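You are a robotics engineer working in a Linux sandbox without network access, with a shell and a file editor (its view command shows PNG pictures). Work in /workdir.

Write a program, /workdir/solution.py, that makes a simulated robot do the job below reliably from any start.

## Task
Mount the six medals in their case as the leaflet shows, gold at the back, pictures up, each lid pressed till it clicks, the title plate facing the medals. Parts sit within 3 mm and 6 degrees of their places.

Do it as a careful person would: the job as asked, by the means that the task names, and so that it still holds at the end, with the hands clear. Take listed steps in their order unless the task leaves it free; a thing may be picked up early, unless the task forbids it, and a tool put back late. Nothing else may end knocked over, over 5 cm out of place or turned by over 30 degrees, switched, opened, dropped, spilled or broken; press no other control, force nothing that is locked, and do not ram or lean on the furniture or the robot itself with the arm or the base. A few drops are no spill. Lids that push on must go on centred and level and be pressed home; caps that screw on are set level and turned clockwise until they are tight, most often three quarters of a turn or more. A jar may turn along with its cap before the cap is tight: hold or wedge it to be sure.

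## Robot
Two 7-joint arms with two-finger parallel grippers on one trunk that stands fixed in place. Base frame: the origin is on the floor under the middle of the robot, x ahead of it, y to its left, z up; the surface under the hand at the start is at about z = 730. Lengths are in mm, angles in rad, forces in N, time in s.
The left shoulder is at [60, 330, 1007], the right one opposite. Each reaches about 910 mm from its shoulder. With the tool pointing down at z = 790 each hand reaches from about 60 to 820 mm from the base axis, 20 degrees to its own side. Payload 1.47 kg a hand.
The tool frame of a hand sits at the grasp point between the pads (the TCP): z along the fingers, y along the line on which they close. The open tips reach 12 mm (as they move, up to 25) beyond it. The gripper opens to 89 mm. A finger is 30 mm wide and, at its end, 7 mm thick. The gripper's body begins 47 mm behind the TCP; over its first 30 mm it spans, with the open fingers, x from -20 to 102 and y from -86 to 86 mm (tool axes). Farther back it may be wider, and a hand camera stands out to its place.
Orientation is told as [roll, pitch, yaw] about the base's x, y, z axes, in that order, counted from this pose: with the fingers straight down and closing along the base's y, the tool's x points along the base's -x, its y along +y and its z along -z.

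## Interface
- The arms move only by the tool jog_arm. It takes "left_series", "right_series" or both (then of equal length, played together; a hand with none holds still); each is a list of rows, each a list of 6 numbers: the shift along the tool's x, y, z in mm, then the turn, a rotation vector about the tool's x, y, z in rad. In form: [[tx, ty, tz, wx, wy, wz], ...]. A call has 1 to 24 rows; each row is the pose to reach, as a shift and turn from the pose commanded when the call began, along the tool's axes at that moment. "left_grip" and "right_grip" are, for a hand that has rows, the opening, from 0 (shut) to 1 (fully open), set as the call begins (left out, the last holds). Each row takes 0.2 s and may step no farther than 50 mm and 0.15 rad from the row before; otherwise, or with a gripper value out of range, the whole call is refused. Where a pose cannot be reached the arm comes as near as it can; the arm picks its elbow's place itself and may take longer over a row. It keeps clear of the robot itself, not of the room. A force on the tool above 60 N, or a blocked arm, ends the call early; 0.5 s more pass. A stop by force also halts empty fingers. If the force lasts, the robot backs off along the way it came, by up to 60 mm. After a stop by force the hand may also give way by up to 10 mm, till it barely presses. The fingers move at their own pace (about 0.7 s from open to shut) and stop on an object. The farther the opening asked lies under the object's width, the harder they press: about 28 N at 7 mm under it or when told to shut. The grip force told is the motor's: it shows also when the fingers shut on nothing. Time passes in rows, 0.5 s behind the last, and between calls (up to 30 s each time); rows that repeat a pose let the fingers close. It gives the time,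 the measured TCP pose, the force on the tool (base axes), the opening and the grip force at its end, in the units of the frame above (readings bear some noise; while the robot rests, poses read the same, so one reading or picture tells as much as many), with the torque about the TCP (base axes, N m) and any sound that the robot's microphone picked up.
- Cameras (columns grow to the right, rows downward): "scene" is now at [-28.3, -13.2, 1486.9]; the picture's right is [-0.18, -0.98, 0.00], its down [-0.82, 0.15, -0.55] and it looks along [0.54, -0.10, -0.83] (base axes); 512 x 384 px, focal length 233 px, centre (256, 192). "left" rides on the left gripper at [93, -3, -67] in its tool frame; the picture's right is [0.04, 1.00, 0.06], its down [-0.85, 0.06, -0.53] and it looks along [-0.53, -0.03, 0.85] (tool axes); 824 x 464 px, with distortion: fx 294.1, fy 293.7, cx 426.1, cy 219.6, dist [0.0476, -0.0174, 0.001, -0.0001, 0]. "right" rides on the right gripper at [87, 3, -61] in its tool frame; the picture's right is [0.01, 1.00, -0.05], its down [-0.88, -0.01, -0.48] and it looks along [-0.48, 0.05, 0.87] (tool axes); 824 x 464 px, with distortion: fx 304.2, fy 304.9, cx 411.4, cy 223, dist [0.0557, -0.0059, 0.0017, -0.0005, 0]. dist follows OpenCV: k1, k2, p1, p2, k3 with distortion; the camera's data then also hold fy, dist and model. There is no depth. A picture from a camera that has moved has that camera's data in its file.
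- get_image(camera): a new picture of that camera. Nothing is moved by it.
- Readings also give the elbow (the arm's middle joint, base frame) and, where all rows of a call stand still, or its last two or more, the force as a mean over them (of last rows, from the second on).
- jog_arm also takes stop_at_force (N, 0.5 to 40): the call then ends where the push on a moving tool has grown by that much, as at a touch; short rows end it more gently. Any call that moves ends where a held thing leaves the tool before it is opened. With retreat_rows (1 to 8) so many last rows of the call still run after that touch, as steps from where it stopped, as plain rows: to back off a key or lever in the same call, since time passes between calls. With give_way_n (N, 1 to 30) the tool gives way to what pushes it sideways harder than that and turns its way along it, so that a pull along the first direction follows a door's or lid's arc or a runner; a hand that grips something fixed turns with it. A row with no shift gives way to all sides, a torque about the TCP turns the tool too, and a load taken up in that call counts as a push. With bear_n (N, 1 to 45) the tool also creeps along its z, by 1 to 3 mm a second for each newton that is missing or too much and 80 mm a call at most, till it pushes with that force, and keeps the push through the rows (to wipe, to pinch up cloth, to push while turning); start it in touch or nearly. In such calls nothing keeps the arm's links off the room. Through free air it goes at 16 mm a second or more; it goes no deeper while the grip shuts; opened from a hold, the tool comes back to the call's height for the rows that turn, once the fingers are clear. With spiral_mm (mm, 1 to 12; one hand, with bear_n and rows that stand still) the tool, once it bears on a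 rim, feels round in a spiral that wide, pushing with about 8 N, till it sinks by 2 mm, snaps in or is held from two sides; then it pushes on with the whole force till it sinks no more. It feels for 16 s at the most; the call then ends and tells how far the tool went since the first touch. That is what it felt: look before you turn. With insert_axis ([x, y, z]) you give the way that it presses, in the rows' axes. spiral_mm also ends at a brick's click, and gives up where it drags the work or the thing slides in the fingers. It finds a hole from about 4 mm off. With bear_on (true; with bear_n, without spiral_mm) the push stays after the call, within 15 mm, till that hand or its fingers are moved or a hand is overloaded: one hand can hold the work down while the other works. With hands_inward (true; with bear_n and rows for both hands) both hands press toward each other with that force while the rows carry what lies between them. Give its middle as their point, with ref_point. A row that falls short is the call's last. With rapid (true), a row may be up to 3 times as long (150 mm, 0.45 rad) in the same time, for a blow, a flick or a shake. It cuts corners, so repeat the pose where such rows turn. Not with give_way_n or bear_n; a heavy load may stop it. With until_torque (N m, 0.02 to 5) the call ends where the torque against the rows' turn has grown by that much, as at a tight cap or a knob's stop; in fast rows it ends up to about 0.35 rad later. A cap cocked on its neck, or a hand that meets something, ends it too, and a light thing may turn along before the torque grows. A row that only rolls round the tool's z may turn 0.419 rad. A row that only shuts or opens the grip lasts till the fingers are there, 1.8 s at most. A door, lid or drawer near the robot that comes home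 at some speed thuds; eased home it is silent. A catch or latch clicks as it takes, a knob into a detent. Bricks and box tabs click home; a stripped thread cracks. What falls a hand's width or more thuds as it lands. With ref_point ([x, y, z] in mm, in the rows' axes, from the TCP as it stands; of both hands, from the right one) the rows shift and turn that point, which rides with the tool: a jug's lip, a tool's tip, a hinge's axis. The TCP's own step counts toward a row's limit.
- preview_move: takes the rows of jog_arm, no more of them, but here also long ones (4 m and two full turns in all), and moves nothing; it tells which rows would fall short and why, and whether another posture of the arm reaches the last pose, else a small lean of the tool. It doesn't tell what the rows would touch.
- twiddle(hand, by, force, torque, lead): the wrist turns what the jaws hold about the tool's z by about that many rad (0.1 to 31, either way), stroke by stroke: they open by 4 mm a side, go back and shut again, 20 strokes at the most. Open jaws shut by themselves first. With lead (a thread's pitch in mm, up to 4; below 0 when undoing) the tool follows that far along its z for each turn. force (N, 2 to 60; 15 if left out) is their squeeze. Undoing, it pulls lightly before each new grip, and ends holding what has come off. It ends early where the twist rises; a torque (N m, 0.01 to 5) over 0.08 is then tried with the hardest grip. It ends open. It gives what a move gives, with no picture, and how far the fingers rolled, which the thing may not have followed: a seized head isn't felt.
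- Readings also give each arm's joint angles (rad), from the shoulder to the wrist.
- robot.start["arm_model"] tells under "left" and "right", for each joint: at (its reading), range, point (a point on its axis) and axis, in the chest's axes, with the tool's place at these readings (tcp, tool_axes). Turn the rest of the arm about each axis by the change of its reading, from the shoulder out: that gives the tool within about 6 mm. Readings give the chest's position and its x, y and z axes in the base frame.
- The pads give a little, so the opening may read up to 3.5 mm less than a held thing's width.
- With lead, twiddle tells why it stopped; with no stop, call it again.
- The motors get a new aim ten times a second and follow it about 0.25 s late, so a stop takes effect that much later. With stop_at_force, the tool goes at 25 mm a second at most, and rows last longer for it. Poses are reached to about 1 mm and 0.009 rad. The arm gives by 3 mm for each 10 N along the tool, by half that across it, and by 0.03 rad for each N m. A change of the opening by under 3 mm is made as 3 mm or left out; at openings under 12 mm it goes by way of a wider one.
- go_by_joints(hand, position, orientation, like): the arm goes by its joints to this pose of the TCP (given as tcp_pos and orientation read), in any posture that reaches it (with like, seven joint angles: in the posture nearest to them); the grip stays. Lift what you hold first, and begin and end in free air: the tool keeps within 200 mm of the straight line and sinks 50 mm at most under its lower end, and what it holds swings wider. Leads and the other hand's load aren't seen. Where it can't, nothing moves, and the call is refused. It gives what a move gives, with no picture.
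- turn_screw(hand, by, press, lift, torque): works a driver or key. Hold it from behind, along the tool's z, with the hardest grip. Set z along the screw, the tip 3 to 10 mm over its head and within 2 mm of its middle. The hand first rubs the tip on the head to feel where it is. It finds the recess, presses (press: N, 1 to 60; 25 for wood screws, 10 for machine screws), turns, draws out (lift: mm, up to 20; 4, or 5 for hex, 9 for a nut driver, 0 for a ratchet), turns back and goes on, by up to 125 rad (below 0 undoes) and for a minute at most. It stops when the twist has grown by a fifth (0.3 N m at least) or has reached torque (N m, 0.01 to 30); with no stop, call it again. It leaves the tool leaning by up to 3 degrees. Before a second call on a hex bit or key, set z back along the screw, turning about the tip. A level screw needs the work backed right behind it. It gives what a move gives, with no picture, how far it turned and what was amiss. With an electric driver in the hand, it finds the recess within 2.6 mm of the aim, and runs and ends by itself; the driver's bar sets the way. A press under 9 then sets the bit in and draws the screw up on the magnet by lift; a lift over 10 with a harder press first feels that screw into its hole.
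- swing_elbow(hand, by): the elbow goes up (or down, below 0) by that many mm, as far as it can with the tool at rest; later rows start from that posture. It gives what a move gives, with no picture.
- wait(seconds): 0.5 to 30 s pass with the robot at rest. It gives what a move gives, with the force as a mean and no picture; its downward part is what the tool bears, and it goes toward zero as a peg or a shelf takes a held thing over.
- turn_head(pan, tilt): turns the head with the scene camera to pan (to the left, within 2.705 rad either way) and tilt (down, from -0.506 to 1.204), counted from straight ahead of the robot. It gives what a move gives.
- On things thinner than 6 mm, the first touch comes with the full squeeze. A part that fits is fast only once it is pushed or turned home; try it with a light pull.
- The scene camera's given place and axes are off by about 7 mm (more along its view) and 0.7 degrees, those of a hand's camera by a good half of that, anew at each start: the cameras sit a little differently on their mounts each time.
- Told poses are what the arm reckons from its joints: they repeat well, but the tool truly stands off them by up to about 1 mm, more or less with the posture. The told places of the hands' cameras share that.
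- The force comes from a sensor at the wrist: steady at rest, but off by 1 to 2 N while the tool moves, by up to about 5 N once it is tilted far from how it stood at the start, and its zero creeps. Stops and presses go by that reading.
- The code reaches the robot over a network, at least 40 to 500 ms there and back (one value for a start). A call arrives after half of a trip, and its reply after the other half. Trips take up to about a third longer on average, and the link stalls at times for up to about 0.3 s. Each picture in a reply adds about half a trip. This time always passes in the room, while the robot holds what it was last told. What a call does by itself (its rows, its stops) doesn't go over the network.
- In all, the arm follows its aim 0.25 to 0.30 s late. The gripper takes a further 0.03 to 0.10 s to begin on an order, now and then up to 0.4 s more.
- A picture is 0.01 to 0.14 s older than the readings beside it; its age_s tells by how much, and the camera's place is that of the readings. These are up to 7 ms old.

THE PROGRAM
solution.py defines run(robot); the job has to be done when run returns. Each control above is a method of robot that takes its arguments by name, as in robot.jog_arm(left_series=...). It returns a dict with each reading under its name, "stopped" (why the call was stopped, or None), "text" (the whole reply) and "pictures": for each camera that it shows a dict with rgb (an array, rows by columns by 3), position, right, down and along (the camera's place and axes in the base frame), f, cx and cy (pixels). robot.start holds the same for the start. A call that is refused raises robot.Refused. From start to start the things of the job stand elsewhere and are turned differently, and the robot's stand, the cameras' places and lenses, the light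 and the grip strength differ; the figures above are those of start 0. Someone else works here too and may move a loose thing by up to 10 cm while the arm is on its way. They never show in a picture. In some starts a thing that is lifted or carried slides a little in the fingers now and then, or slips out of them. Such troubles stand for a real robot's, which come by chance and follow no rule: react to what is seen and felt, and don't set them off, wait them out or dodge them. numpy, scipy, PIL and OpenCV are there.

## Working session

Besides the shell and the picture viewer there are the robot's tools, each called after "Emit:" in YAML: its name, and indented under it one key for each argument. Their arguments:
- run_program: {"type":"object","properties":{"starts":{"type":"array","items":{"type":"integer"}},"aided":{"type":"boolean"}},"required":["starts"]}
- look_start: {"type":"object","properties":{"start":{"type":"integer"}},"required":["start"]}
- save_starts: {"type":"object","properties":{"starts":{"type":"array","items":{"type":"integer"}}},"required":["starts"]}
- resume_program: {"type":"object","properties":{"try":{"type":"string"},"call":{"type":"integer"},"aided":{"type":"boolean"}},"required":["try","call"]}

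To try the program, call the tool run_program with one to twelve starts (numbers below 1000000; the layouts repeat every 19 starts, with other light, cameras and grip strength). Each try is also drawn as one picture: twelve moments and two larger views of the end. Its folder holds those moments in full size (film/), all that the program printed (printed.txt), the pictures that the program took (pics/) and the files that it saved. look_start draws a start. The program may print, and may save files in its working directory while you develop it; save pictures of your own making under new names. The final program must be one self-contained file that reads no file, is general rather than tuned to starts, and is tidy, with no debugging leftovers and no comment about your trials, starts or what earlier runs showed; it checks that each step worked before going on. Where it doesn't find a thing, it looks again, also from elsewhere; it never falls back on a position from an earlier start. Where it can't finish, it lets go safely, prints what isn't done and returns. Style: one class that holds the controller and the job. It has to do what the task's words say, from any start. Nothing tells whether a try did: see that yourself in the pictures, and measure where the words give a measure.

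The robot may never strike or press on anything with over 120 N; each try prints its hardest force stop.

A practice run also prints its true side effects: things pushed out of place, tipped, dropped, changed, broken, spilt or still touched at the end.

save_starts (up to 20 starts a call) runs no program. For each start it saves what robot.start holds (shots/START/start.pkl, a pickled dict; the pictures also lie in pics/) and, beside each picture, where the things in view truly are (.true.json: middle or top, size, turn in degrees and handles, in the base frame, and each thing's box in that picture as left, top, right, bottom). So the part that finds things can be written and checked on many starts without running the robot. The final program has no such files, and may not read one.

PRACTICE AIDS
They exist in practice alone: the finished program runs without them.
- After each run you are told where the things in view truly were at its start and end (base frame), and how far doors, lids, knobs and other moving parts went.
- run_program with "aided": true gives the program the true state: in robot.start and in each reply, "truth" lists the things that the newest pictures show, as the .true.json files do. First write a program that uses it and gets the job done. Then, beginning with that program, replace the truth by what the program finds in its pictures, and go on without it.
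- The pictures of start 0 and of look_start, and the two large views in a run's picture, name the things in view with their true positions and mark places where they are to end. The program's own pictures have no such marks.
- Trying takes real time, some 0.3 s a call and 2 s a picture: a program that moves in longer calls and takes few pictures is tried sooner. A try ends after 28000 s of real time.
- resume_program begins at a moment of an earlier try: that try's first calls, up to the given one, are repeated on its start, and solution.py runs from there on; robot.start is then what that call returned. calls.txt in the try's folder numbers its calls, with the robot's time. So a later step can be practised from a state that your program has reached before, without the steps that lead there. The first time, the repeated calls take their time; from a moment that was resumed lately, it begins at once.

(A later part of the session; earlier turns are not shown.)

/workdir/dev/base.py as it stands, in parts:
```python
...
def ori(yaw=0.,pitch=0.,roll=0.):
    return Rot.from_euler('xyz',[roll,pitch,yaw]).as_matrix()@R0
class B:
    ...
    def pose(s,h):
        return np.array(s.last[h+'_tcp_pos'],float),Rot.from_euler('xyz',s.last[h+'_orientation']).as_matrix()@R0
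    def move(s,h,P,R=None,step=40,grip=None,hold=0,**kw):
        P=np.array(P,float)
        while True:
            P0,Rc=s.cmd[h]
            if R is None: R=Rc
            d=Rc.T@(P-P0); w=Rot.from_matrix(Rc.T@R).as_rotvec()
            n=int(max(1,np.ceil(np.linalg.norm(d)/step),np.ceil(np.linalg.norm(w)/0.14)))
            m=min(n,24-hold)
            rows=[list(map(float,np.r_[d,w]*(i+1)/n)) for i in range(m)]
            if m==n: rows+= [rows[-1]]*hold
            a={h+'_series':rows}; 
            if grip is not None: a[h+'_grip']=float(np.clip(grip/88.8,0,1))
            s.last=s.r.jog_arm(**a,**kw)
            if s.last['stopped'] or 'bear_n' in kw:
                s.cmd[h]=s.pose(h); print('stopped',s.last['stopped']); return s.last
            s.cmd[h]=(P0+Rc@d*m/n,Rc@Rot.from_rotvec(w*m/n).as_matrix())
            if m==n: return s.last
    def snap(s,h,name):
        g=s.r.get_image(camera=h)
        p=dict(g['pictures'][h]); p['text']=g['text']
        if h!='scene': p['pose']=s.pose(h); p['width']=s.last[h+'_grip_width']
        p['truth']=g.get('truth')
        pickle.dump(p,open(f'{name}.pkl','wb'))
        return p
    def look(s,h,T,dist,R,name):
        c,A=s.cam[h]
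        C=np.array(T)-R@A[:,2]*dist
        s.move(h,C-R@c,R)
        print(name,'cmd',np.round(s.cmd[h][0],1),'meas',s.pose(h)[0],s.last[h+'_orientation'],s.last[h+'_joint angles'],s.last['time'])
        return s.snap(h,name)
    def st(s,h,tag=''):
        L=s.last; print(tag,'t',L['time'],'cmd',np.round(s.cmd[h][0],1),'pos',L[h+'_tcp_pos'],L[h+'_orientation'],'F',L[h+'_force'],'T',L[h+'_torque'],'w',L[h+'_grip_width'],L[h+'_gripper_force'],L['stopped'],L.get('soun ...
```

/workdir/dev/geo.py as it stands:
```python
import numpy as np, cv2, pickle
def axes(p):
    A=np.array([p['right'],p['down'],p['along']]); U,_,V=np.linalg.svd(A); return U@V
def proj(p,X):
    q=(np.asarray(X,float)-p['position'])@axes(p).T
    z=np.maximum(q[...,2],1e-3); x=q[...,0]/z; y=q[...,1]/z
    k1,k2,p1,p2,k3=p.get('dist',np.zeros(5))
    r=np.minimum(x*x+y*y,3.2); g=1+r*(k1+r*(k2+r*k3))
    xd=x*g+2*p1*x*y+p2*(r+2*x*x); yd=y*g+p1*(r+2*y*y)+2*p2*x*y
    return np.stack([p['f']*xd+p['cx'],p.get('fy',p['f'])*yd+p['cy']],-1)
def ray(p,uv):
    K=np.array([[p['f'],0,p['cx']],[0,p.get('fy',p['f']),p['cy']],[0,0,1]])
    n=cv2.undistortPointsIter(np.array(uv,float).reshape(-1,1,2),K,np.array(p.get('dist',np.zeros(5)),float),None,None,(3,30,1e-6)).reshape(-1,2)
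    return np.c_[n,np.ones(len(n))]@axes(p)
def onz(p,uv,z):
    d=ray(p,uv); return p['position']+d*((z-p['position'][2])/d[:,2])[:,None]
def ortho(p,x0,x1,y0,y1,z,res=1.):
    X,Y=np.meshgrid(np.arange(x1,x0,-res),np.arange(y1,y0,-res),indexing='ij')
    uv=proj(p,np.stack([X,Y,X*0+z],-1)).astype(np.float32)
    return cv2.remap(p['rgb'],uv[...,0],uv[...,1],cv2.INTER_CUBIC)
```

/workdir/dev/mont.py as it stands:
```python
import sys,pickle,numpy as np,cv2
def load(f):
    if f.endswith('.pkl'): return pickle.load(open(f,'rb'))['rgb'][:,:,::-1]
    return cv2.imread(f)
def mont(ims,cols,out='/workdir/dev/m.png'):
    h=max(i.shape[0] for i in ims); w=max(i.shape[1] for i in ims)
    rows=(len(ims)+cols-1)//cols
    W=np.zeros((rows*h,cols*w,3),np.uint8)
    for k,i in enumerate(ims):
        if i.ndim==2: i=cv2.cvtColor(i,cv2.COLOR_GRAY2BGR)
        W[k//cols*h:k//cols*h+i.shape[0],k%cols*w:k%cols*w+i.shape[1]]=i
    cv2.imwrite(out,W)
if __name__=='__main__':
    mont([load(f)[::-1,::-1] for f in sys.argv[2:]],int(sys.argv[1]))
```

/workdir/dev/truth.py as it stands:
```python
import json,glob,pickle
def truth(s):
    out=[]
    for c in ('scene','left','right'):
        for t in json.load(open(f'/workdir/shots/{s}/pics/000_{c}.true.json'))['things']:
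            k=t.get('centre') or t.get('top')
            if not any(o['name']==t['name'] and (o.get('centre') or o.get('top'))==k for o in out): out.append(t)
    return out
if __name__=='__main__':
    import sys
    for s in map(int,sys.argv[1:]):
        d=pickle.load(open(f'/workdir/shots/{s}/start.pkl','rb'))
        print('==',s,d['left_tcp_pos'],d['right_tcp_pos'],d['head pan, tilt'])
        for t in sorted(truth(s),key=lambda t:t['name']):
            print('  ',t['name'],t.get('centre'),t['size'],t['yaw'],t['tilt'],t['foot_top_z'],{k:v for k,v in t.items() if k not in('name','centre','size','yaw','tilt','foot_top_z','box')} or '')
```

View /workdir/dev/m.png

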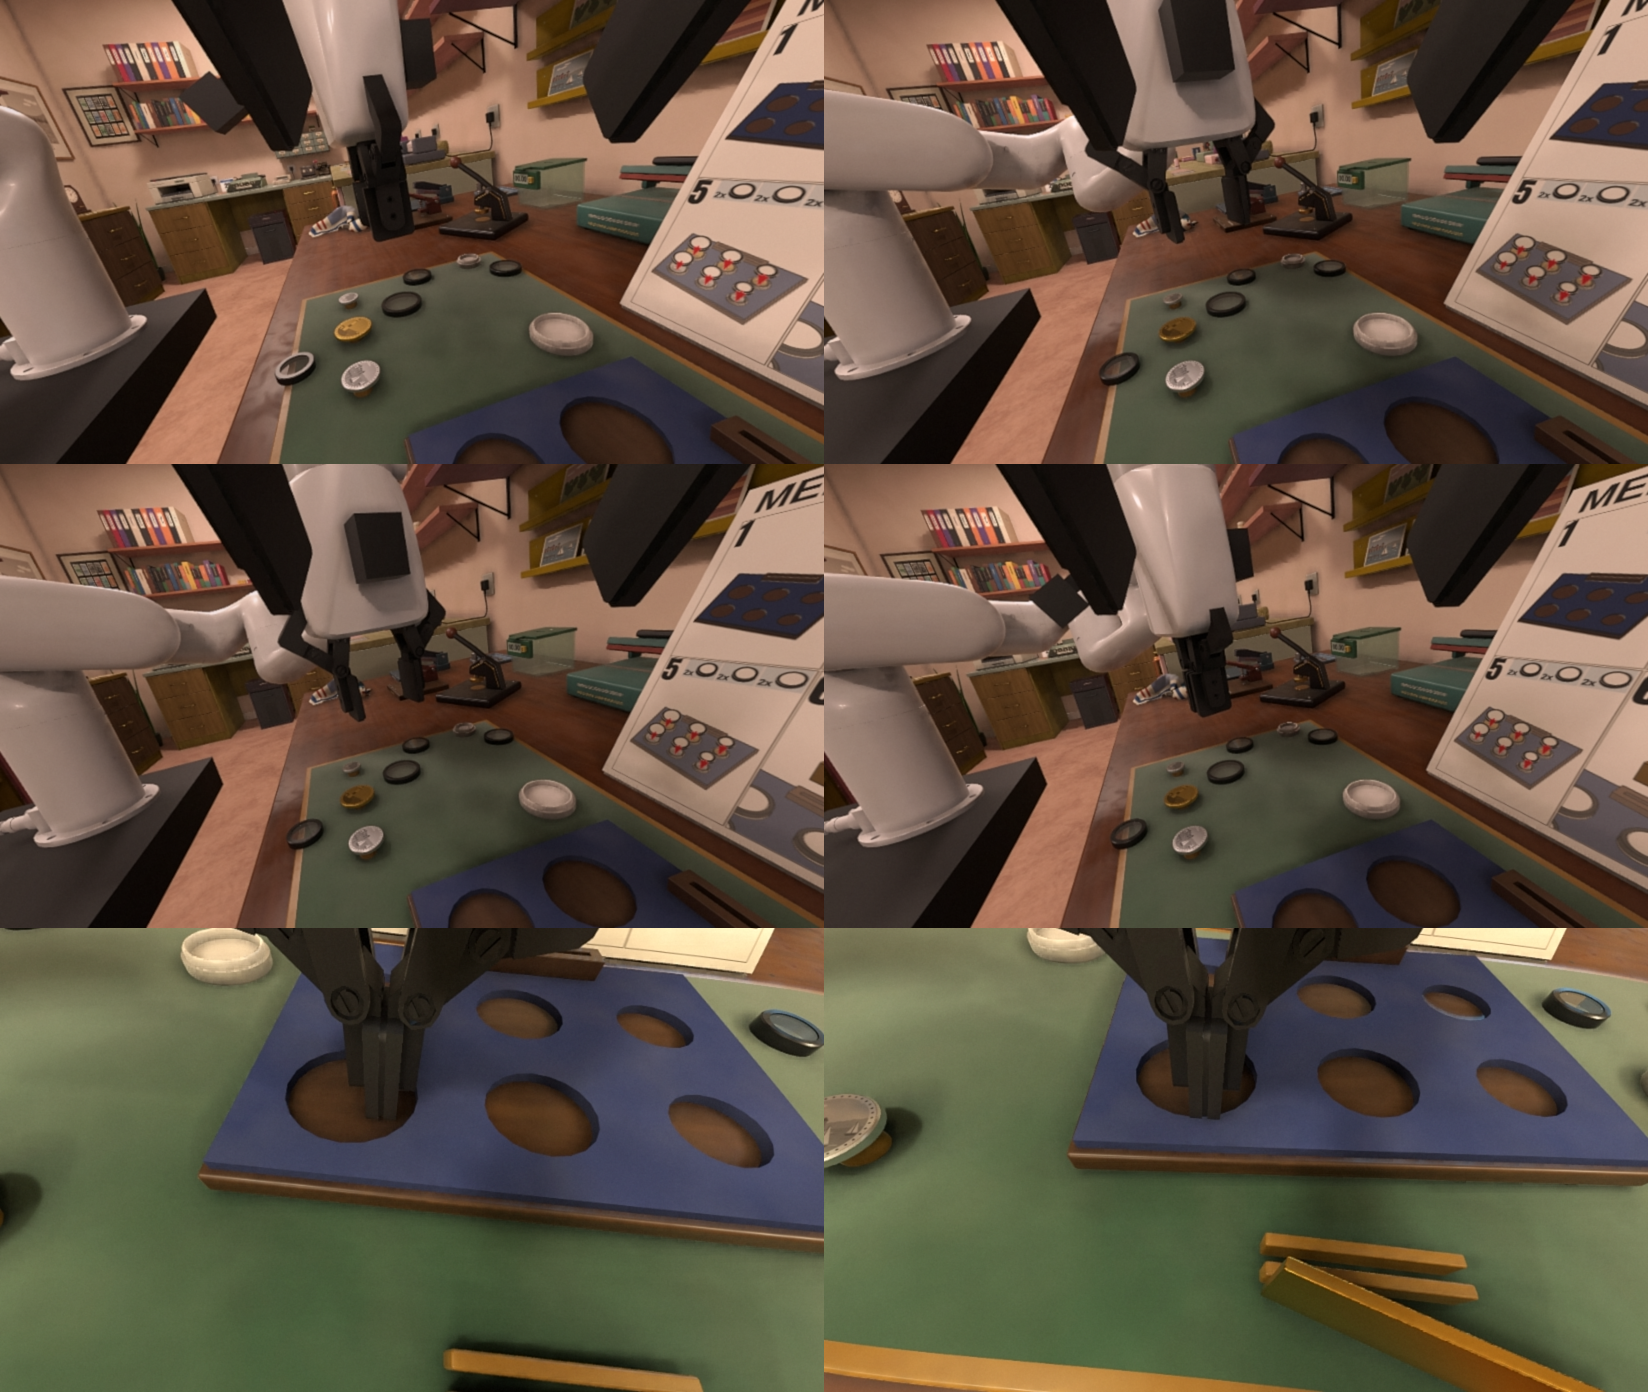

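```bash
cd /workdir
head -30 runs/004_start0/calls.txt
```

```text
1 2.3 s jog_arm
2 4.0 s jog_arm
3 7.8 s jog_arm
4 8.0 s get_image
5 12.9 s jog_arm
6 13.1 s get_image
7 14.1 s jog_arm
8 14.3 s get_image
9 17.6 s jog_arm
10 17.8 s get_image
11 21.2 s jog_arm
12 23.5 s jog_arm
13 23.7 s get_image
14 26.5 s jog_arm
15 27.7 s wait
16 29.3 s jog_arm
17 30.8 s jog_arm
18 32.4 s jog_arm
19 34.1 s jog_arm
20 34.3 s get_image
21 37.1 s jog_arm
22 38.3 s wait
23 39.8 s jog_arm
24 40.0 s get_image
25 42.5 s jog_arm
26 43.7 s wait
27 45.3 s jog_arm
28 45.5 s get_image
29 48.3 s jog_arm
30 49.5 s wait
```

View /workdir/runs/004_start0/film.png

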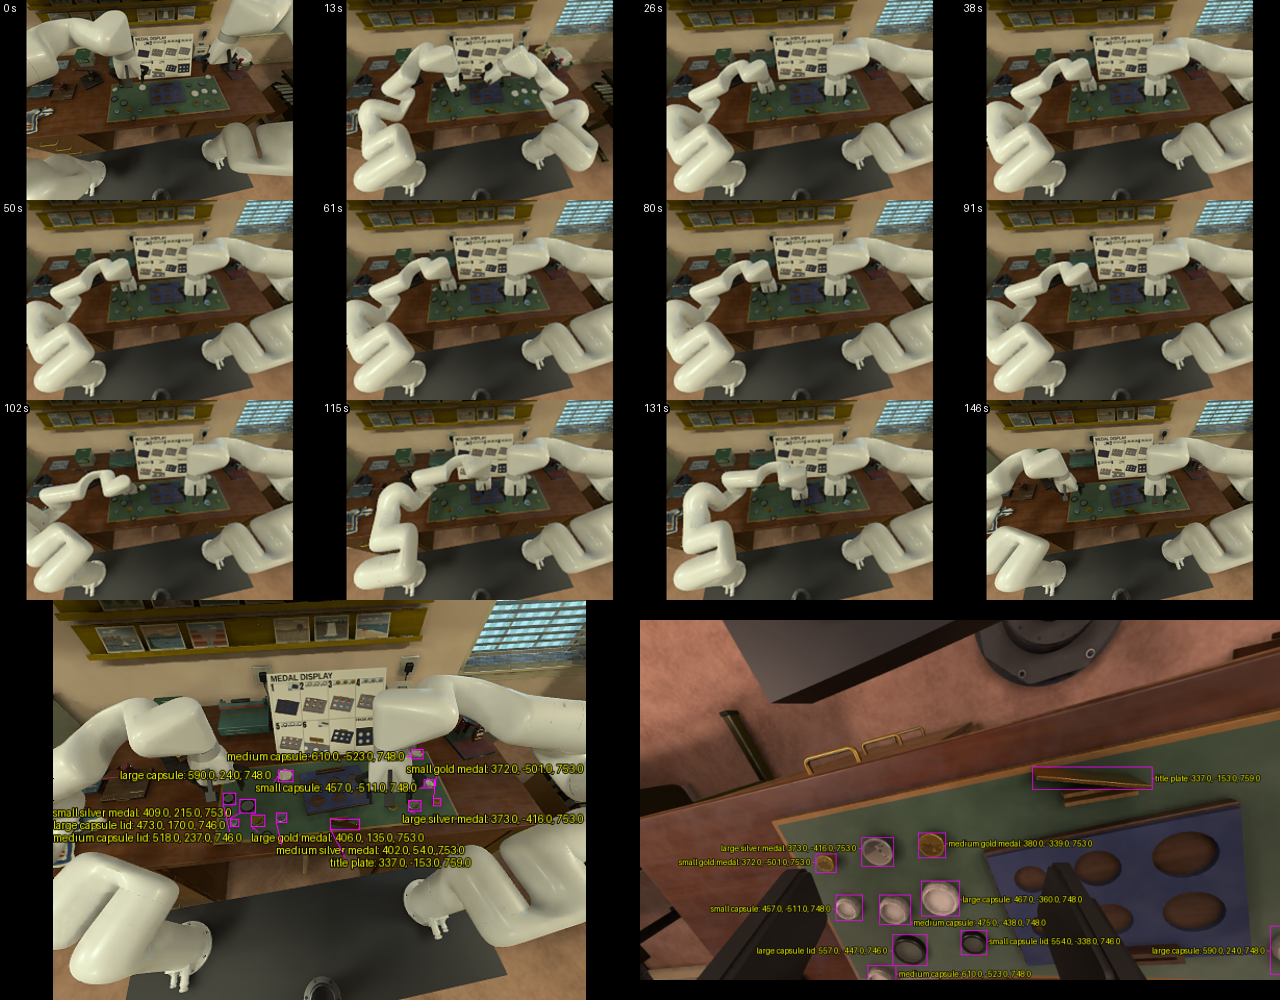

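```bash
cd /workdir && python3 - <<'E'
import sys; sys.path.insert(0,'dev')
from geo import *
import glob
from scipy.spatial.transform import Rotation as Rot
for f in sorted(glob.glob('runs/003_start0/*.pkl'))[:9]:
    p=pickle.load(open(f,'rb'))
    if 'pose' in p:
        P,R=p['pose']; print(f[-10:],(R.T@(p['position']-P)).round(2),Rot.from_matrix(R.T@axes(p).T).as_rotvec().round(4),p['age_s'])
print(p['text'])
E
python3 - <<'E'
t=open('/workdir/dev/base.py').read()
t=t.replace("""            if m==n: return s.last
""","""            p,r=s.pose(h)
            if abs(s.last[h+'_force'][2])<2 and (np.linalg.norm(p-s.cmd[h][0])>3 or Rot.from_matrix(r.T@s.cmd[h][1]).magnitude()>.03):
                print('SHORT',p,s.cmd[h][0],[l for l in s.last['text'].split('\\n') if 'short' in l]); s.cmd[h]=(p,r); return s.last
            if m==n: return s.last
""")
open('/workdir/dev/base.py','w').write(t)
E
cat dev/base.py > solution.py; cat >> solution.py <<'E'
def run(robot):
    b=B(robot)
    T=robot.start['truth']
    M=np.array([t['centre'] for t in T if 'medal' in t['name']]).mean(0)
    C=M+[120,0,6]; z=M[2]-10.3
    Q=[1.6,-0.8,-1.15,2.1,-0.7,1.5,-2.45]
    def park(h):
        sg=1 if h=='left' else -1
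        b.last=robot.go_by_joints(hand=h,position=[420,sg*380,1020],orientation=[0,0,sg*0.3],like=Q)
        b.cmd[h]=b.pose(h); print('park',h,b.last['time'],b.last[h+'_joint angles'],b.last[h+'_elbow'])
    park('left'); park('right')
    b.snap('scene','scene')
    for h,sg in (('left',1),('right',-1)):
        b.look(h,C+[-20,sg*270,-17],330,ori(sg*0.05,0.25),h+'_survey')
        for i,(yaw,pitch,dist,dy) in enumerate(((0,0,300,0),(-0.2,0.25,190,20),(0,-0.3,170,0),(0.8,0,190,20),(1.57,0,190,20),(2.3,0.2,200,20))):
            b.look(h,C+[-15,sg*dy,0],dist,ori(sg*yaw,pitch),f'{h}_case{i}'); print(b.last[h+'_elbow'])
        b.look(h,C+[-15,0,0],190,ori(sg*1.0,0),f'{h}_case6')
        b.move(h,C+[-10,0,60],ori(),grip=70); b.move(h,C+[-10,0,27],hold=1)
        b.move(h,C+[-10,0,10],step=1.1,stop_at_force=3); b.st(h,'touch'); b.snap(h,h+'_touch')
        b.move(h,C+[-10,0,90],grip=89)
        k=0
        for t in T:
            c=np.array(t['centre'])
            if (c[1]-C[1])*sg>100 and ('medal' in t['name'] or t['tilt'] or k<4):
                k+='medal' not in t['name']
                n=f"{h}_{t['name'].replace(' ','-')}_{T.index(t)}"
                b.look(h,c,135,ori(sg*0.1,0),n+'_a')
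                b.look(h,c,150,ori(sg*0.9,-0.35),n+'_b'); print(b.last[h+'_elbow'])
        b.move(h,[450,sg*350,1000],ori(sg*.3))
        park(h)
E
```

```text
0/caps.pkl [ 86.48   3.64 -61.82] [-0.4391 -0.3581  1.5352] 0.023
0/case.pkl [ 86.17   3.27 -62.17] [-0.4354 -0.3552  1.537 ] 0.038
/case2.pkl [ 86.72   2.87 -61.53] [-0.4383 -0.3585  1.5367] 0.029
/leaf0.pkl [ 87.02   3.62 -62.35] [-0.4403 -0.3555  1.5361] 0.046
/leaf1.pkl [ 86.7    3.04 -61.86] [-0.4361 -0.357   1.5365] 0.037
/leaf2.pkl [ 86.5    3.73 -62.34] [-0.4358 -0.3555  1.5366] 0.045
/leaf3.pkl [ 87.18   3.58 -62.14] [-0.439  -0.3547  1.5362] 0.036
/leaf4.pkl [ 86.58   3.59 -62.11] [-0.4368 -0.3548  1.536 ] 0.033
t0/lid.pkl [ 86.91   2.76 -62.22] [-0.4356 -0.3598  1.5356] 0.047
taken
```

Emit:
run_program:
  starts: [1,9,16]
  aided: true

```text
start 1: the program ran to its end; ended at 147 s after 105 calls; force stops 0; side effects: none; picture: runs/005_start1/film.png
truly, at the start (base frame, mm): large capsule middle [546.0, 172.0, 748.0], turned -21.0 degrees; large gold medal middle [429.0, -294.0, 752.0], turned -88.0 degrees; large capsule middle [364.0, 247.0, 744.0], turned 159.0 degrees; large silver medal middle [449.0, 270.0, 752.0], turned 87.0 degrees; medium capsule middle [680.0, 236.0, 748.0], turned -62.0 degrees; medium gold medal middle [435.0, -209.0, 752.0], turned -92.0 degrees; medium capsule middle [385.0, 148.0, 748.0], turned 149.0 degrees; medium silver medal middle [453.0, 181.0, 752.0], turned -76.0 degrees; small capsule middle [528.0, 373.0, 748.0], turned 155.0 degrees; small gold medal middle [428.0, -374.0, 752.0], turned 82.0 degrees; small capsule middle [517.0, -392.0, 748.0], turned -46.0 degrees; small silver medal middle [452.0, 348.0, 752.0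], turned -90.0 degrees; title plate middle [412.0, -10.0, 759.0], turned 88.0 degrees; large capsule lid middle [626.0, -251.0, 746.0], turned 97.0 degrees; large capsule lid middle [499.0, -200.0, 746.0], turned -62.0 degrees; medium capsule lid middle [669.0, -335.0, 746.0], turned -178.0 degrees
truly, at the end (base frame, mm): large capsule middle [546.0, 172.0, 748.0], turned -21.0 degrees; large gold medal middle [429.0, -294.0, 752.0], turned -88.0 degrees; large capsule middle [364.0, 247.0, 744.0], turned 159.0 degrees; large silver medal middle [449.0, 270.0, 752.0], turned 87.0 degrees; medium capsule middle [680.0, 236.0, 748.0], turned -62.0 degrees; medium gold medal middle [435.0, -209.0, 752.0], turned -92.0 degrees; medium capsule middle [385.0, 148.0, 748.0], turned 149.0 degrees; medium silver medal middle [453.0, 181.0, 752.0], turned -76.0 degrees; small capsule middle [528.0, 373.0, 748.0], turned 155.0 degrees; small gold medal middle [428.0, -374.0, 752.0], turned 82.0 degrees; small capsule middle [517.0, -392.0, 748.0], turned -46.0 degrees; small silver medal middle [452.0, 348.0, 752.0], turned -90.0 degrees; title plate middle [412.0, -10.0, 759.0], turned 88.0 degrees; large capsule lid middle [626.0, -251.0, 746.0], turned 97.0 degrees; large capsule lid middle [499.0, -200.0, 746.0], turned -62.0 degrees; medium capsule lid middle [669.0, -335.0, 746.0], turned -178.0 degrees
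99.9] [0.005, -0.003, -0.093] [1.681, -0.836, -1.595, 2.491, -1.084, 0.988, -2.176] 106.7
right_large-gold-medal_1_b cmd [ 418.1 -272.3  807.2] meas [ 419.4 -273.2  806.8] [0.003, -0.353, -0.899] [1.672, -0.449, -1.421, 2.644, -1.203, 0.829, -1.037] 109.3
[123.9, -444.0, 1274.1]
right_medium-gold-medal_5_a cmd [ 440.7 -205.   799.8] meas [ 441.5 -205.2  799.1] [-0.002, 0.0, -0.091] [1.998, -0.798, -1.67, 2.407, -1.044, 0.972, -1.995] 111.9
right_medium-gold-medal_5_b cmd [ 424.1 -187.3  807.2] meas [ 425.2 -188.6  807.5] [0.005, -0.352, -0.899] [2.166, -0.386, -1.662, 2.506, -1.072, 0.862, -0.922] 114.5
[167.8, -395.9, 1276.8]
right_small-gold-medal_9_a cmd [ 433.7 -370.   799.8] meas [ 435.1 -370.9  799.6] [0.0, 0.002, -0.094] [1.473, -0.852, -1.595, 2.485, -1.094, 1.009, -2.379] 117.3
right_small-gold-medal_9_b cmd [ 417.1 -352.3  807.2] meas [ 419.  -352.9  807.2] [0.005, -0.349, -0.9] [1.353, -0.538, -1.375, 2.698, -1.323, 0.81, -1.204] 119.9
[80.0, -478.9, 1264.1]
right_small-capsule_10_a cmd [ 522.7 -388.   795.8] meas [ 524.4 -387.6  796.1] [0.0, -0.001, -0.093] [1.785, -0.904, -1.798, 2.162, -1.077, 1.054, -2.452] 122.5
right_small-capsule_10_b cmd [ 506.1 -370.3  803.2] meas [ 507.9 -370.9  803.5] [0.0, -0.353, -0.897] [1.812, -0.564, -1.81, 2.4, -1.316, 0.824, -1.285] 125.2
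[149.0, -479.9, 1248.0]
right_large-capsule-lid_13_a cmd [ 631.7 -247.   793.8] meas [ 633.3 -247.4  794.1] [-0.004, -0.005, -0.096] [2.389, -1.068, -1.932, 1.693, -1.084, 1.196, -2.292] 128.6
right_large-capsule-lid_13_b cmd [ 615.1 -229.3  801.2] meas [ 615.6 -229.3  800.8] [-0.002, -0.352, -0.897] [2.524, -0.817, -2.072, 1.897, -1.265, 1.089, -1.183] 132.0
[274.9, -426.0, 1189.1]
right_large-capsule-lid_14_a cmd [ 504.7 -196.   793.8] meas [ 505.  -195.9  793.4] [0.005, -0.003, -0.094] [2.189, -0.922, -1.789, 2.175, -1.096, 1.059, -2.025] 134.7
right_large-capsule-lid_14_b cmd [ 488.1 -178.3  801.2] meas [ 488.7 -178.4  801.2] [0.002, -0.351, -0.895] [2.41, -0.611, -1.885, 2.279, -1.203, 1.016, -0.932] 137.5
[228.0, -414.0, 1237.9]
right_medium-capsule-lid_15_a cmd [ 674.7 -331.   793.8] meas [ 676.  -329.6  794.1] [0.003, 0.0, -0.094] [2.361, -1.126, -1.967, 1.503, -1.07, 1.244, -2.499] 140.1
right_medium-capsule-lid_15_b cmd [ 658.1 -313.3  801.2] meas [ 659.4 -313.4  801.7] [0.003, -0.355, -0.897] [2.431, -0.852, -2.128, 1.799, -1.274, 1.035, -1.367] 142.8
[270.1, -452.0, 1179.3]
park right 147.1 [1.22, -0.895, -0.956, 2.22, -0.696, 1.548, -2.335] [27.7, -542.1, 1214.1]

start 9: the program ran to its end; ended at 141 s after 105 calls; force stops 0; side effects: none; picture: runs/005_start9/film.png
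truly, at the start (base frame, mm): large capsule middle [774.0, 363.0, 753.0], turned 10.0 degrees; large gold medal middle [545.0, 220.0, 758.0], turned -101.0 degrees; large capsule middle [691.0, -249.0, 753.0], turned -77.0 degrees; large silver medal middle [612.0, -325.0, 758.0], turned 75.0 degrees; medium capsule middle [484.0, 327.0, 753.0], turned -10.0 degrees; medium gold medal middle [561.0, 139.0, 758.0], turned 102.0 degrees; medium capsule middle [489.0, 160.0, 753.0], turned 60.0 degrees; medium silver medal middle [603.0, -240.0, 758.0], turned 110.0 degrees; small capsule middle [756.0, -440.0, 753.0], turned -77.0 degrees; small gold medal middle [535.0, 306.0, 758.0], turned 98.0 degrees; small capsule middle [650.0, 212.0, 753.0], turned -81.0 degrees; small silver medal middle [617.0, -409.0, 758.0], turned 85.0 degrees; title plate middle [564.0, -34.0, 765.0], turned 101.0 degrees; large capsule lid middle [800.0, -321.0, 751.0], turned 164.0 degrees; large capsule lid middle [612.0, 282.0, 751.0], turned 131.0 degrees; medium capsule lid middle [857.0, -375.0, 751.0], turned -9.0 degrees
truly, at the end (base frame, mm): large capsule middle [774.0, 363.0, 753.0], turned 10.0 degrees; large gold medal middle [545.0, 220.0, 758.0], turned -101.0 degrees; large capsule middle [691.0, -249.0, 753.0], turned -77.0 degrees; large silver medal middle [612.0, -325.0, 758.0], turned 75.0 degrees; medium capsule middle [484.0, 327.0, 753.0], turned -10.0 degrees; medium gold medal middle [561.0, 139.0, 758.0], turned 102.0 degrees; medium capsule middle [489.0, 160.0, 753.0], turned 60.0 degrees; medium silver medal middle [603.0, -240.0, 758.0], turned 110.0 degrees; small capsule middle [756.0, -440.0, 753.0], turned -77.0 degrees; small gold medal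 middle [535.0, 306.0, 758.0], turned 98.0 degrees; small capsule middle [650.0, 212.0, 753.0], turned -81.0 degrees; small silver medal middle [617.0, -409.0, 758.0], turned 85.0 degrees; title plate middle [564.0, -34.0, 765.0], turned 101.0 degrees; large capsule lid middle [800.0, -321.0, 751.0], turned 164.0 degrees; large capsule lid middle [612.0, 282.0, 751.0], turned 131.0 degrees; medium capsule lid middle [857.0, -375.0, 751.0], turned -9.0 degrees
84, -1.368, 1.492, -2.176] 111.3
right_medium-silver-medal_7_b cmd [ 607.9 -225.7  821.1] meas [ 608.  -226.7  821.2] [0.004, -0.354, -0.897] [2.351, -1.175, -1.681, 1.911, -1.555, 1.484, -1.134] 113.9
[288.9, -486.9, 1115.2]
SHORT [ 778.4 -429.4  805.2] [ 778.54370551 -430.40320449  802.093195  ] []
right_small-capsule_8_a cmd [ 778.4 -429.4  805.2] meas [ 778.4 -429.4  805.2] [-0.003, -0.012, -0.094] [2.896, -1.41, -2.33, 0.318, -0.805, 1.497, -3.065] 118.1
right_small-capsule_8_b cmd [ 760.9 -425.7  816.1] meas [ 762.  -427.   814.2] [-0.005, -0.342, -0.904] [2.656, -0.958, -2.492, 1.281, -0.967, 0.981, -1.819] 120.7
[308.1, -424.9, 1141.0]
right_small-silver-medal_11_a cmd [ 639.5 -399.4  807.1] meas [ 640.7 -399.8  806.7] [-0.002, 0.007, -0.102] [2.265, -0.86, -2.168, 1.674, -0.801, 1.065, -2.683] 123.5
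right_small-silver-medal_11_b cmd [ 621.9 -394.7  821.1] meas [ 623.1 -395.7  820.9] [-0.005, -0.349, -0.902] [2.402, -0.532, -2.389, 1.99, -0.993, 0.745, -1.585] 126.1
[219.0, -426.1, 1240.0]
SHORT [ 792.6 -325.6  802.3] [ 822.54370551 -311.40320449  800.093195  ] ['right hand out of reach, approached as far as the arm can: row 6 (row 6: joint 1 at its end (1 is at the shoulder); short by 3.0 mm and 0.017 rad)']
right_large-capsule-lid_13_a cmd [ 792.6 -325.6  802.3] meas [ 792.6 -325.6  802.3] [-0.014, -0.045, -0.225] [3.007, -1.381, -2.34, 0.412, -0.819, 1.433, -2.754] 128.7
right_large-capsule-lid_13_b cmd [ 804.9 -306.7  814.1] meas [ 804.7 -307.3  813.4] [-0.005, -0.352, -0.899] [2.957, -1.155, -2.473, 0.899, -1.004, 1.169, -1.761] 131.2
[346.0, -350.1, 1088.1]
SHORT [ 823.8 -322.9  807.9] [ 879.54370551 -365.40320449  800.093195  ] ['right hand out of reach, approached as far as the arm can: row 3 (row 3: joint 1 at its end (1 is at the shoulder); short by 15.0 mm and 0.122 rad)']
right_medium-capsule-lid_15_a cmd [ 823.8 -322.9  807.9] meas [ 823.8 -322.9  807.9] [-0.033, -0.257, -0.66] [3.042, -1.368, -2.379, 0.468, -0.979, 1.297, -2.21] 133.8
SHORT [ 828.  -330.3  810.3] [ 861.89420054 -360.70721023  814.07800537] ['right hand out of reach, approached as far as the arm can: row 1 (row 1: joint 1 at its end (1 is at the shoulder); short by 20.0 mm and 0.087 rad)']
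right_medium-capsule-lid_15_b cmd [ 828.  -330.3  810.3] meas [ 828.  -330.3  810.3] [-0.026, -0.278, -0.696] [3.07, -1.4, -2.389, 0.387, -0.983, 1.307, -2.204] 136.0
[357.0, -315.0, 1018.9]
park right 141.1 [1.216, -0.888, -0.96, 2.218, -0.689, 1.541, -2.334] [28.1, -540.0, 1214.9]

start 16: the program ran to its end; ended at 112 s after 105 calls; force stops 0; side effects: none; picture: runs/005_start16/film.png
truly, at the start (base frame, mm): large capsule middle [629.0, -269.0, 744.0], turned 175.0 degrees; large gold medal middle [568.0, 166.0, 748.0], turned -109.0 degrees; large capsule middle [628.0, 142.0, 744.0], turned 84.0 degrees; large silver medal middle [545.0, -365.0, 748.0], turned 70.0 degrees; medium capsule middle [747.0, 158.0, 744.0], turned 161.0 degrees; medium gold medal middle [561.0, 92.0, 748.0], turned 100.0 degrees; medium capsule middle [657.0, -366.0, 744.0], turned -16.0 degrees; medium silver medal middle [543.0, -284.0, 748.0], turned 112.0 degrees; small capsule middle [495.0, 251.0, 742.0], turned 73.0 degrees; small gold medal middle [540.0, -441.0, 748.0], turned 93.0 degrees; small capsule middle [495.0, 89.0, 744.0], turned 135.0 degrees; small silver medal middle [568.0, 242.0, 748.0], turned -109.0 degrees; title plate middle [527.0, -96.0, 754.0], turned 88.0 degrees; large capsule lid middle [725.0, -377.0, 742.0], turned 107.0 degrees; large capsule lid middle [730.0, 59.0, 742.0], turned -172.0 degrees; medium capsule lid middle [700.0, -468.0, 742.0], turned -97.0 degrees
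truly, at the end (base frame, mm): large capsule middle [629.0, -269.0, 744.0], turned 175.0 degrees; large gold medal middle [568.0, 166.0, 748.0], turned -109.0 degrees; large capsule middle [628.0, 142.0, 744.0], turned 84.0 degrees; large silver medal middle [545.0, -365.0, 748.0], turned 70.0 degrees; medium capsule middle [747.0, 158.0, 744.0], turned 161.0 degrees; medium gold medal middle [561.0, 92.0, 748.0], turned 100.0 degrees; medium capsule middle [657.0, -366.0, 744.0], turned -16.0 degrees; medium silver medal middle [543.0, -284.0, 748.0], turned 112.0 degrees; small capsule middle [495.0, 251.0, 742.0], turned 73.0 degrees; small gold medal middle [540.0, -441.0, 748.0], turned 93.0 degrees; small capsule middle [495.0, 89.0, 744.0], turned 135.0 degrees; small silver medal middle [568.0, 242.0, 748.0], turned -109.0 degrees; title plate middle [527.0, -96.0, 754.0], turned 88.0 degrees; large capsule lid middle [725.0, -377.0, 742.0], turned 107.0 degrees; large capsule lid middle [730.0, 59.0, 742.0], turned -172.0 degrees; medium capsule lid middle [700.0, -468.0, 742.0], turned -97.0 degrees
0.4 -279.1  796.5] [0.002, -0.005, -0.098] [2.316, -1.267, -1.758, 1.614, -1.272, 1.375, -2.313] 79.9
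right_large-capsule_0_b cmd [ 616.1 -268.1  810.2] meas [ 616.8 -267.6  809.9] [0.0, -0.354, -0.899] [2.297, -1.049, -1.801, 1.925, -1.484, 1.316, -1.199] 82.0
[271.0, -490.9, 1142.0]
right_large-silver-medal_3_a cmd [ 565.6 -376.2  800. ] meas [ 566.7 -376.2  799.6] [0.002, -0.007, -0.1] [1.885, -1.194, -1.689, 1.986, -1.267, 1.311, -2.372] 84.8
right_large-silver-medal_3_b cmd [ 532.1 -364.1  814.2] meas [ 533.2 -364.4  814.1] [0.0, -0.352, -0.901] [1.812, -0.963, -1.653, 2.295, -1.504, 1.213, -1.257] 86.9
[169.0, -553.0, 1171.0]
right_medium-capsule_6_a cmd [ 677.6 -377.2  796. ] meas [ 678.7 -376.5  795.8] [0.002, -0.004, -0.092] [2.25, -1.285, -1.787, 1.468, -1.258, 1.389, -2.532] 89.0
right_medium-capsule_6_b cmd [ 644.1 -365.1  810.2] meas [ 645.4 -365.4  810.3] [0.0, -0.355, -0.902] [2.15, -1.065, -1.831, 1.864, -1.504, 1.25, -1.389] 91.1
[245.9, -522.0, 1137.0]
right_medium-silver-medal_7_a cmd [ 563.6 -295.2  800. ] meas [ 564.1 -295.1  800.3] [0.0, -0.007, -0.098] [2.039, -1.176, -1.695, 2.002, -1.258, 1.3, -2.211] 93.2
right_medium-silver-medal_7_b cmd [ 530.1 -283.1  814.2] meas [ 530.5 -283.4  813.2] [0.005, -0.349, -0.901] [2.033, -0.929, -1.677, 2.262, -1.449, 1.241, -1.101] 95.2
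[213.0, -520.0, 1177.8]
right_small-gold-medal_9_a cmd [ 560.6 -452.2  800. ] meas [ 561.  -452.2  799. ] [0.007, -0.009, -0.096] [1.756, -1.187, -1.707, 1.96, -1.255, 1.299, -2.539] 97.4
right_small-gold-medal_9_b cmd [ 527.1 -440.1  814.2] meas [ 527.9 -440.7  813.6] [0.009, -0.354, -0.904] [1.616, -0.976, -1.656, 2.309, -1.543, 1.145, -1.41] 99.6
[123.1, -573.2, 1167.1]
right_large-capsule-lid_13_a cmd [ 745.6 -388.2  794. ] meas [ 746.1 -388.1  793.8] [0.002, 0.004, -0.096] [2.532, -1.365, -1.847, 0.983, -1.241, 1.464, -2.717] 101.7
right_large-capsule-lid_13_b cmd [ 712.1 -376.1  808.2] meas [ 712.6 -376.2  808.8] [0.004, -0.352, -0.9] [2.339, -1.131, -1.929, 1.559, -1.473, 1.244, -1.524] 103.9
[285.1, -492.0, 1115.0]
right_medium-capsule-lid_15_a cmd [ 720.6 -479.2  794. ] meas [ 721.4 -479.   793.8] [0.0, -0.007, -0.096] [2.332, -1.339, -1.85, 1.098, -1.237, 1.431, -2.812] 106.0
right_medium-capsule-lid_15_b cmd [ 687.1 -467.1  808.2] meas [ 688. -468.  808.] [0.004, -0.357, -0.902] [2.115, -1.122, -1.902, 1.658, -1.506, 1.189, -1.625] 108.1
[243.0, -537.0, 1118.8]
park right 111.7 [1.353, -1.044, -0.977, 2.197, -0.799, 1.663, -2.231] [51.0, -571.9, 1180.2]
```

```bash
cd /workdir/runs; grep -h -E "SHORT|touch t|^park" 005_start*/printed.txt | cut -c1-190; python3 ../dev/mont.py 2 005_start9/left_survey.pkl 005_start9/right_survey.pkl 005_start9/left_case1.pkl 005_start9/right_case5.pkl 005_start16/left_touch.pkl 005_start16/right_case4.pkl
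```

```text
park left 2.0 [1.213, -0.878, -0.958, 2.218, -0.682, 1.538, -2.339] [27.9, 538.0, 1217.9]
park right 4.5 [1.215, -0.876, -0.96, 2.213, -0.679, 1.541, -2.344] [28.9, -537.8, 1218.1]
touch t 32.3 cmd [550.6 -12.7 777.9] pos [550.6, -12.7, 777.9] [0.002, 0.003, 0.0] F [-0.2, 0.3, 0.7] T [-0.02, -0.02, 0.0] w 70.0 0.0 stopped in row 10 (left hand): the force on the tool ch
park left 75.2 [1.421, -1.129, -0.97, 2.189, -0.859, 1.737, -2.173] [65.0, 586.1, 1158.9]
touch t 102.5 cmd [550.8 -13.7 778. ] pos [550.8, -13.7, 778.0] [0.001, 0.002, -0.005] F [-0.4, -0.1, 0.3] T [-0.01, -0.06, -0.01] w 70.0 0.3 stopped in row 8 (right hand): the force on the 
park right 147.1 [1.22, -0.895, -0.956, 2.22, -0.696, 1.548, -2.335] [27.7, -542.1, 1214.1]
park left 1.5 [1.211, -0.883, -0.96, 2.218, -0.681, 1.539, -2.344] [28.1, 538.9, 1216.0]
park right 3.8 [1.213, -0.881, -0.96, 2.217, -0.682, 1.541, -2.344] [27.9, -538.9, 1217.1]
SHORT [587.8 -25.  937.2] [581.07666667 -78.75333333 934.08      ] ['left hand out of reach, approached as far as the arm can: row 6 (row 6: joint 1 at its end (1 is at the shoulder); short 
SHORT [588.6 -24.8 936.7] [668.41665705 -68.04187882 844.90292615] ['left hand out of reach, approached as far as the arm can: row 1 (row 1: joint 1 at its end (1 is at the shoulder); short 
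SHORT [600.8 -39.3 907.8] [633.32777676 -87.80133333 822.84075576] ['left hand out of reach, approached as far as the arm can: row 2 (row 2: joint 1 at its end (1 is at the shoulder); short 
SHORT [601.5 -39.6 907.2] [639.68367449 -81.27896753 843.814     ] ['left hand out of reach, approached as far as the arm can: row 1 (row 1: joint 1 at its end (1 is at the shoulder); short 
SHORT [601.4 -39.6 907.3] [647.23017847 -94.01083296 843.814     ] ['left hand out of reach, approached as far as the arm can: row 1 (row 1: joint 1 at its end (1 is at the shoulder); short 
SHORT [603.8 -39.6 905.4] [650.72906582 -87.83095425 854.30970287] ['left hand out of reach, approached as far as the arm can: row 1 (row 1: joint 1 at its end (1 is at the shoulder); short 
SHORT [603.8 -39.3 905. ] [ 640.65724437 -105.09092398  843.814     ] ['left hand out of reach, approached as far as the arm can: row 1 (row 1: joint 1 at its end (1 is at the shoulder); sho
SHORT [604.1 -40.7 904.1] [664.16666667 -98.33333333 814.        ] ['left hand out of reach, approached as far as the arm can: row 1 (row 1: joint 1 at its end (1 is at the shoulder); short 
SHORT [604.9 -40.7 902.7] [664.16666667 -98.33333333 781.        ] ['left hand out of reach, approached as far as the arm can: row 1 (row 1: joint 1 at its end (1 is at the shoulder); short 
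SHORT [607.5 -40.3 897.5] [614.57619048 -50.10952381 880.05510204] ['left hand out of reach, approached as far as the arm can: row 7 (row 7: joint 1 at its end (1 is at the shoulder); short 
touch t 18.8 cmd [607.5 -40.3 897.5] pos [607.5, -40.3, 897.5] [-0.021, -0.035, 0.125] F [0.0, 0.1, 0.2] T [-0.01, -0.01, -0.01] w 70.0 0.1 None None
SHORT [608.5 -40.3 897.9] [664.16666667 -98.33333333 844.        ] ['left hand out of reach, approached as far as the arm can: row 1 (row 1: joint 1 at its end (1 is at the shoulder); short 
park left 53.1 [1.211, -0.878, -0.958, 2.217, -0.682, 1.541, -2.346] [27.9, 538.0, 1216.9]
SHORT [ 672.7 -124.1  863.2] [ 681.37924659 -124.82794519  852.3446998 ] ['right hand out of reach, approached as far as the arm can: row 4 (row 4: joint 1 at its end (1 is at the shoulder);
touch t 76.4 cmd [664.6 -98.  773. ] pos [664.6, -98.0, 773.0] [0.0, 0.0, -0.004] F [-0.3, -0.3, 0.6] T [0.04, -0.03, 0.01] w 70.0 0.2 stopped in row 11 (right hand): the force on the tool c
park right 111.7 [1.353, -1.044, -0.977, 2.197, -0.799, 1.663, -2.231] [51.0, -571.9, 1180.2]
park left 1.6 [1.21, -0.881, -0.958, 2.22, -0.684, 1.538, -2.34] [27.1, 539.0, 1217.1]
park right 3.1 [1.211, -0.885, -0.96, 2.218, -0.682, 1.538, -2.342] [27.1, -539.0, 1216.1]
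SHORT [641.8  58.1 973.3] [628.63333333 -44.34       965.53      ] ['left hand out of reach, approached as far as the arm can: row 5 (row 5: joint 1 at its end (1 is at the shoulder); short 
SHORT [641.7  58.2 972.1] [706.86778641 -32.14101704 866.16844451] ['left hand out of reach, approached as far as the arm can: row 1 (row 1: joint 1 at its end (1 is at the shoulder); short 
SHORT [664.8 -47.7 848.9] [678.71601348 -31.10232989 868.609     ] ['left hand out of reach, approached as far as the arm can: row 1 (row 1: joint 1 at its end (1 is at the shoulder); short 
SHORT [664.7 -46.6 849. ] [679.88272263 -34.77685506 868.609     ] ['left hand out of reach, approached as far as the arm can: row 1 (row 1: joint 1 at its end (1 is at the shoulder); short 
SHORT [666.5 -43.8 850.4] [670.88225422 -23.36870453 876.74850591] ['left hand out of reach, approached as far as the arm can: row 1 (row 1: joint 1 at its end (1 is at the shoulder); short 
SHORT [666.2 -43.9 850.5] [678.73901432 -52.12691133 868.609     ] ['left hand out of reach, approached as far as the arm can: row 1 (row 1: joint 1 at its end (1 is at the shoulder); short 
SHORT [666.3 -43.8 850.6] [688.83333333 -51.5        824.        ] ['left hand out of reach, approached as far as the arm can: row 1 (row 1: joint 1 at its end (1 is at the shoulder); short 
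SHORT [667.6 -44.  848.3] [688.83333333 -51.5        791.        ] ['left hand out of reach, approached as far as the arm can: row 1 (row 1: joint 1 at its end (1 is at the shoulder); short 
SHORT [670.3 -42.4 837.2] [674.77746479 -46.53521127 823.18450704] ['left hand out of reach, approached as far as the arm can: row 12 (row 12: joint 1 at its end (1 is at the shoulder); shor
touch t 25.7 cmd [670.3 -42.4 837.2] pos [670.3, -42.4, 837.2] [-0.031, -0.287, 0.119] F [-0.2, 0.0, 0.2] T [0.01, -0.01, 0.01] w 70.1 0.0 None None
SHORT [671.5 -42.2 838.5] [688.83333333 -51.5        854.        ] ['left hand out of reach, approached as far as the arm can: row 1 (row 1: joint 1 at its end (1 is at the shoulder); short 
SHORT [786.5 341.1 811.5] [796.33288461 367.59452164 809.1485    ] ['left hand out of reach, approached as far as the arm can: row 11 (row 11: the arm is stretched; short by 28.0 mm and 0.01
park left 70.2 [1.213, -0.878, -0.96, 2.215, -0.681, 1.543, -2.346] [27.9, 537.9, 1217.0]
SHORT [645.3 -38.3 925.4] [698.50898978 -53.04806626 859.09086085] ['right hand out of reach, approached as far as the arm can: row 2 (row 2: joint 1 at its end (1 is at the shoulder); short
SHORT [693.5 -45.8 861.3] [693.33485807 -38.22361148 860.60009888] ['right hand out of reach, approached as far as the arm can: row 10 (row 10: joint 1 at its end (1 is at the shoulder); sho
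touch t 97.2 cmd [688.8 -51.1 783.9] pos [688.8, -51.1, 783.9] [0.004, 0.002, -0.005] F [0.0, 0.0, 0.5] T [0.03, -0.03, 0.0] w 70.1 0.1 stopped in row 10 (right hand): the force on the tool 
SHORT [ 778.4 -429.4  805.2] [ 778.54370551 -430.40320449  802.093195  ] []
SHORT [ 792.6 -325.6  802.3] [ 822.54370551 -311.40320449  800.093195  ] ['right hand out of reach, approached as far as the arm can: row 6 (row 6: joint 1 at its end (1 is at the shoulder);
SHORT [ 823.8 -322.9  807.9] [ 879.54370551 -365.40320449  800.093195  ] ['right hand out of reach, approached as far as the arm can: row 3 (row 3: joint 1 at its end (1 is at the shoulder);
SHORT [ 828.  -330.3  810.3] [ 861.89420054 -360.70721023  814.07800537] ['right hand out of reach, approached as far as the arm can: row 1 (row 1: joint 1 at its end (1 is at the shoulder);
park right 141.1 [1.216, -0.888, -0.96, 2.218, -0.689, 1.541, -2.334] [28.1, -540.0, 1214.9]
```

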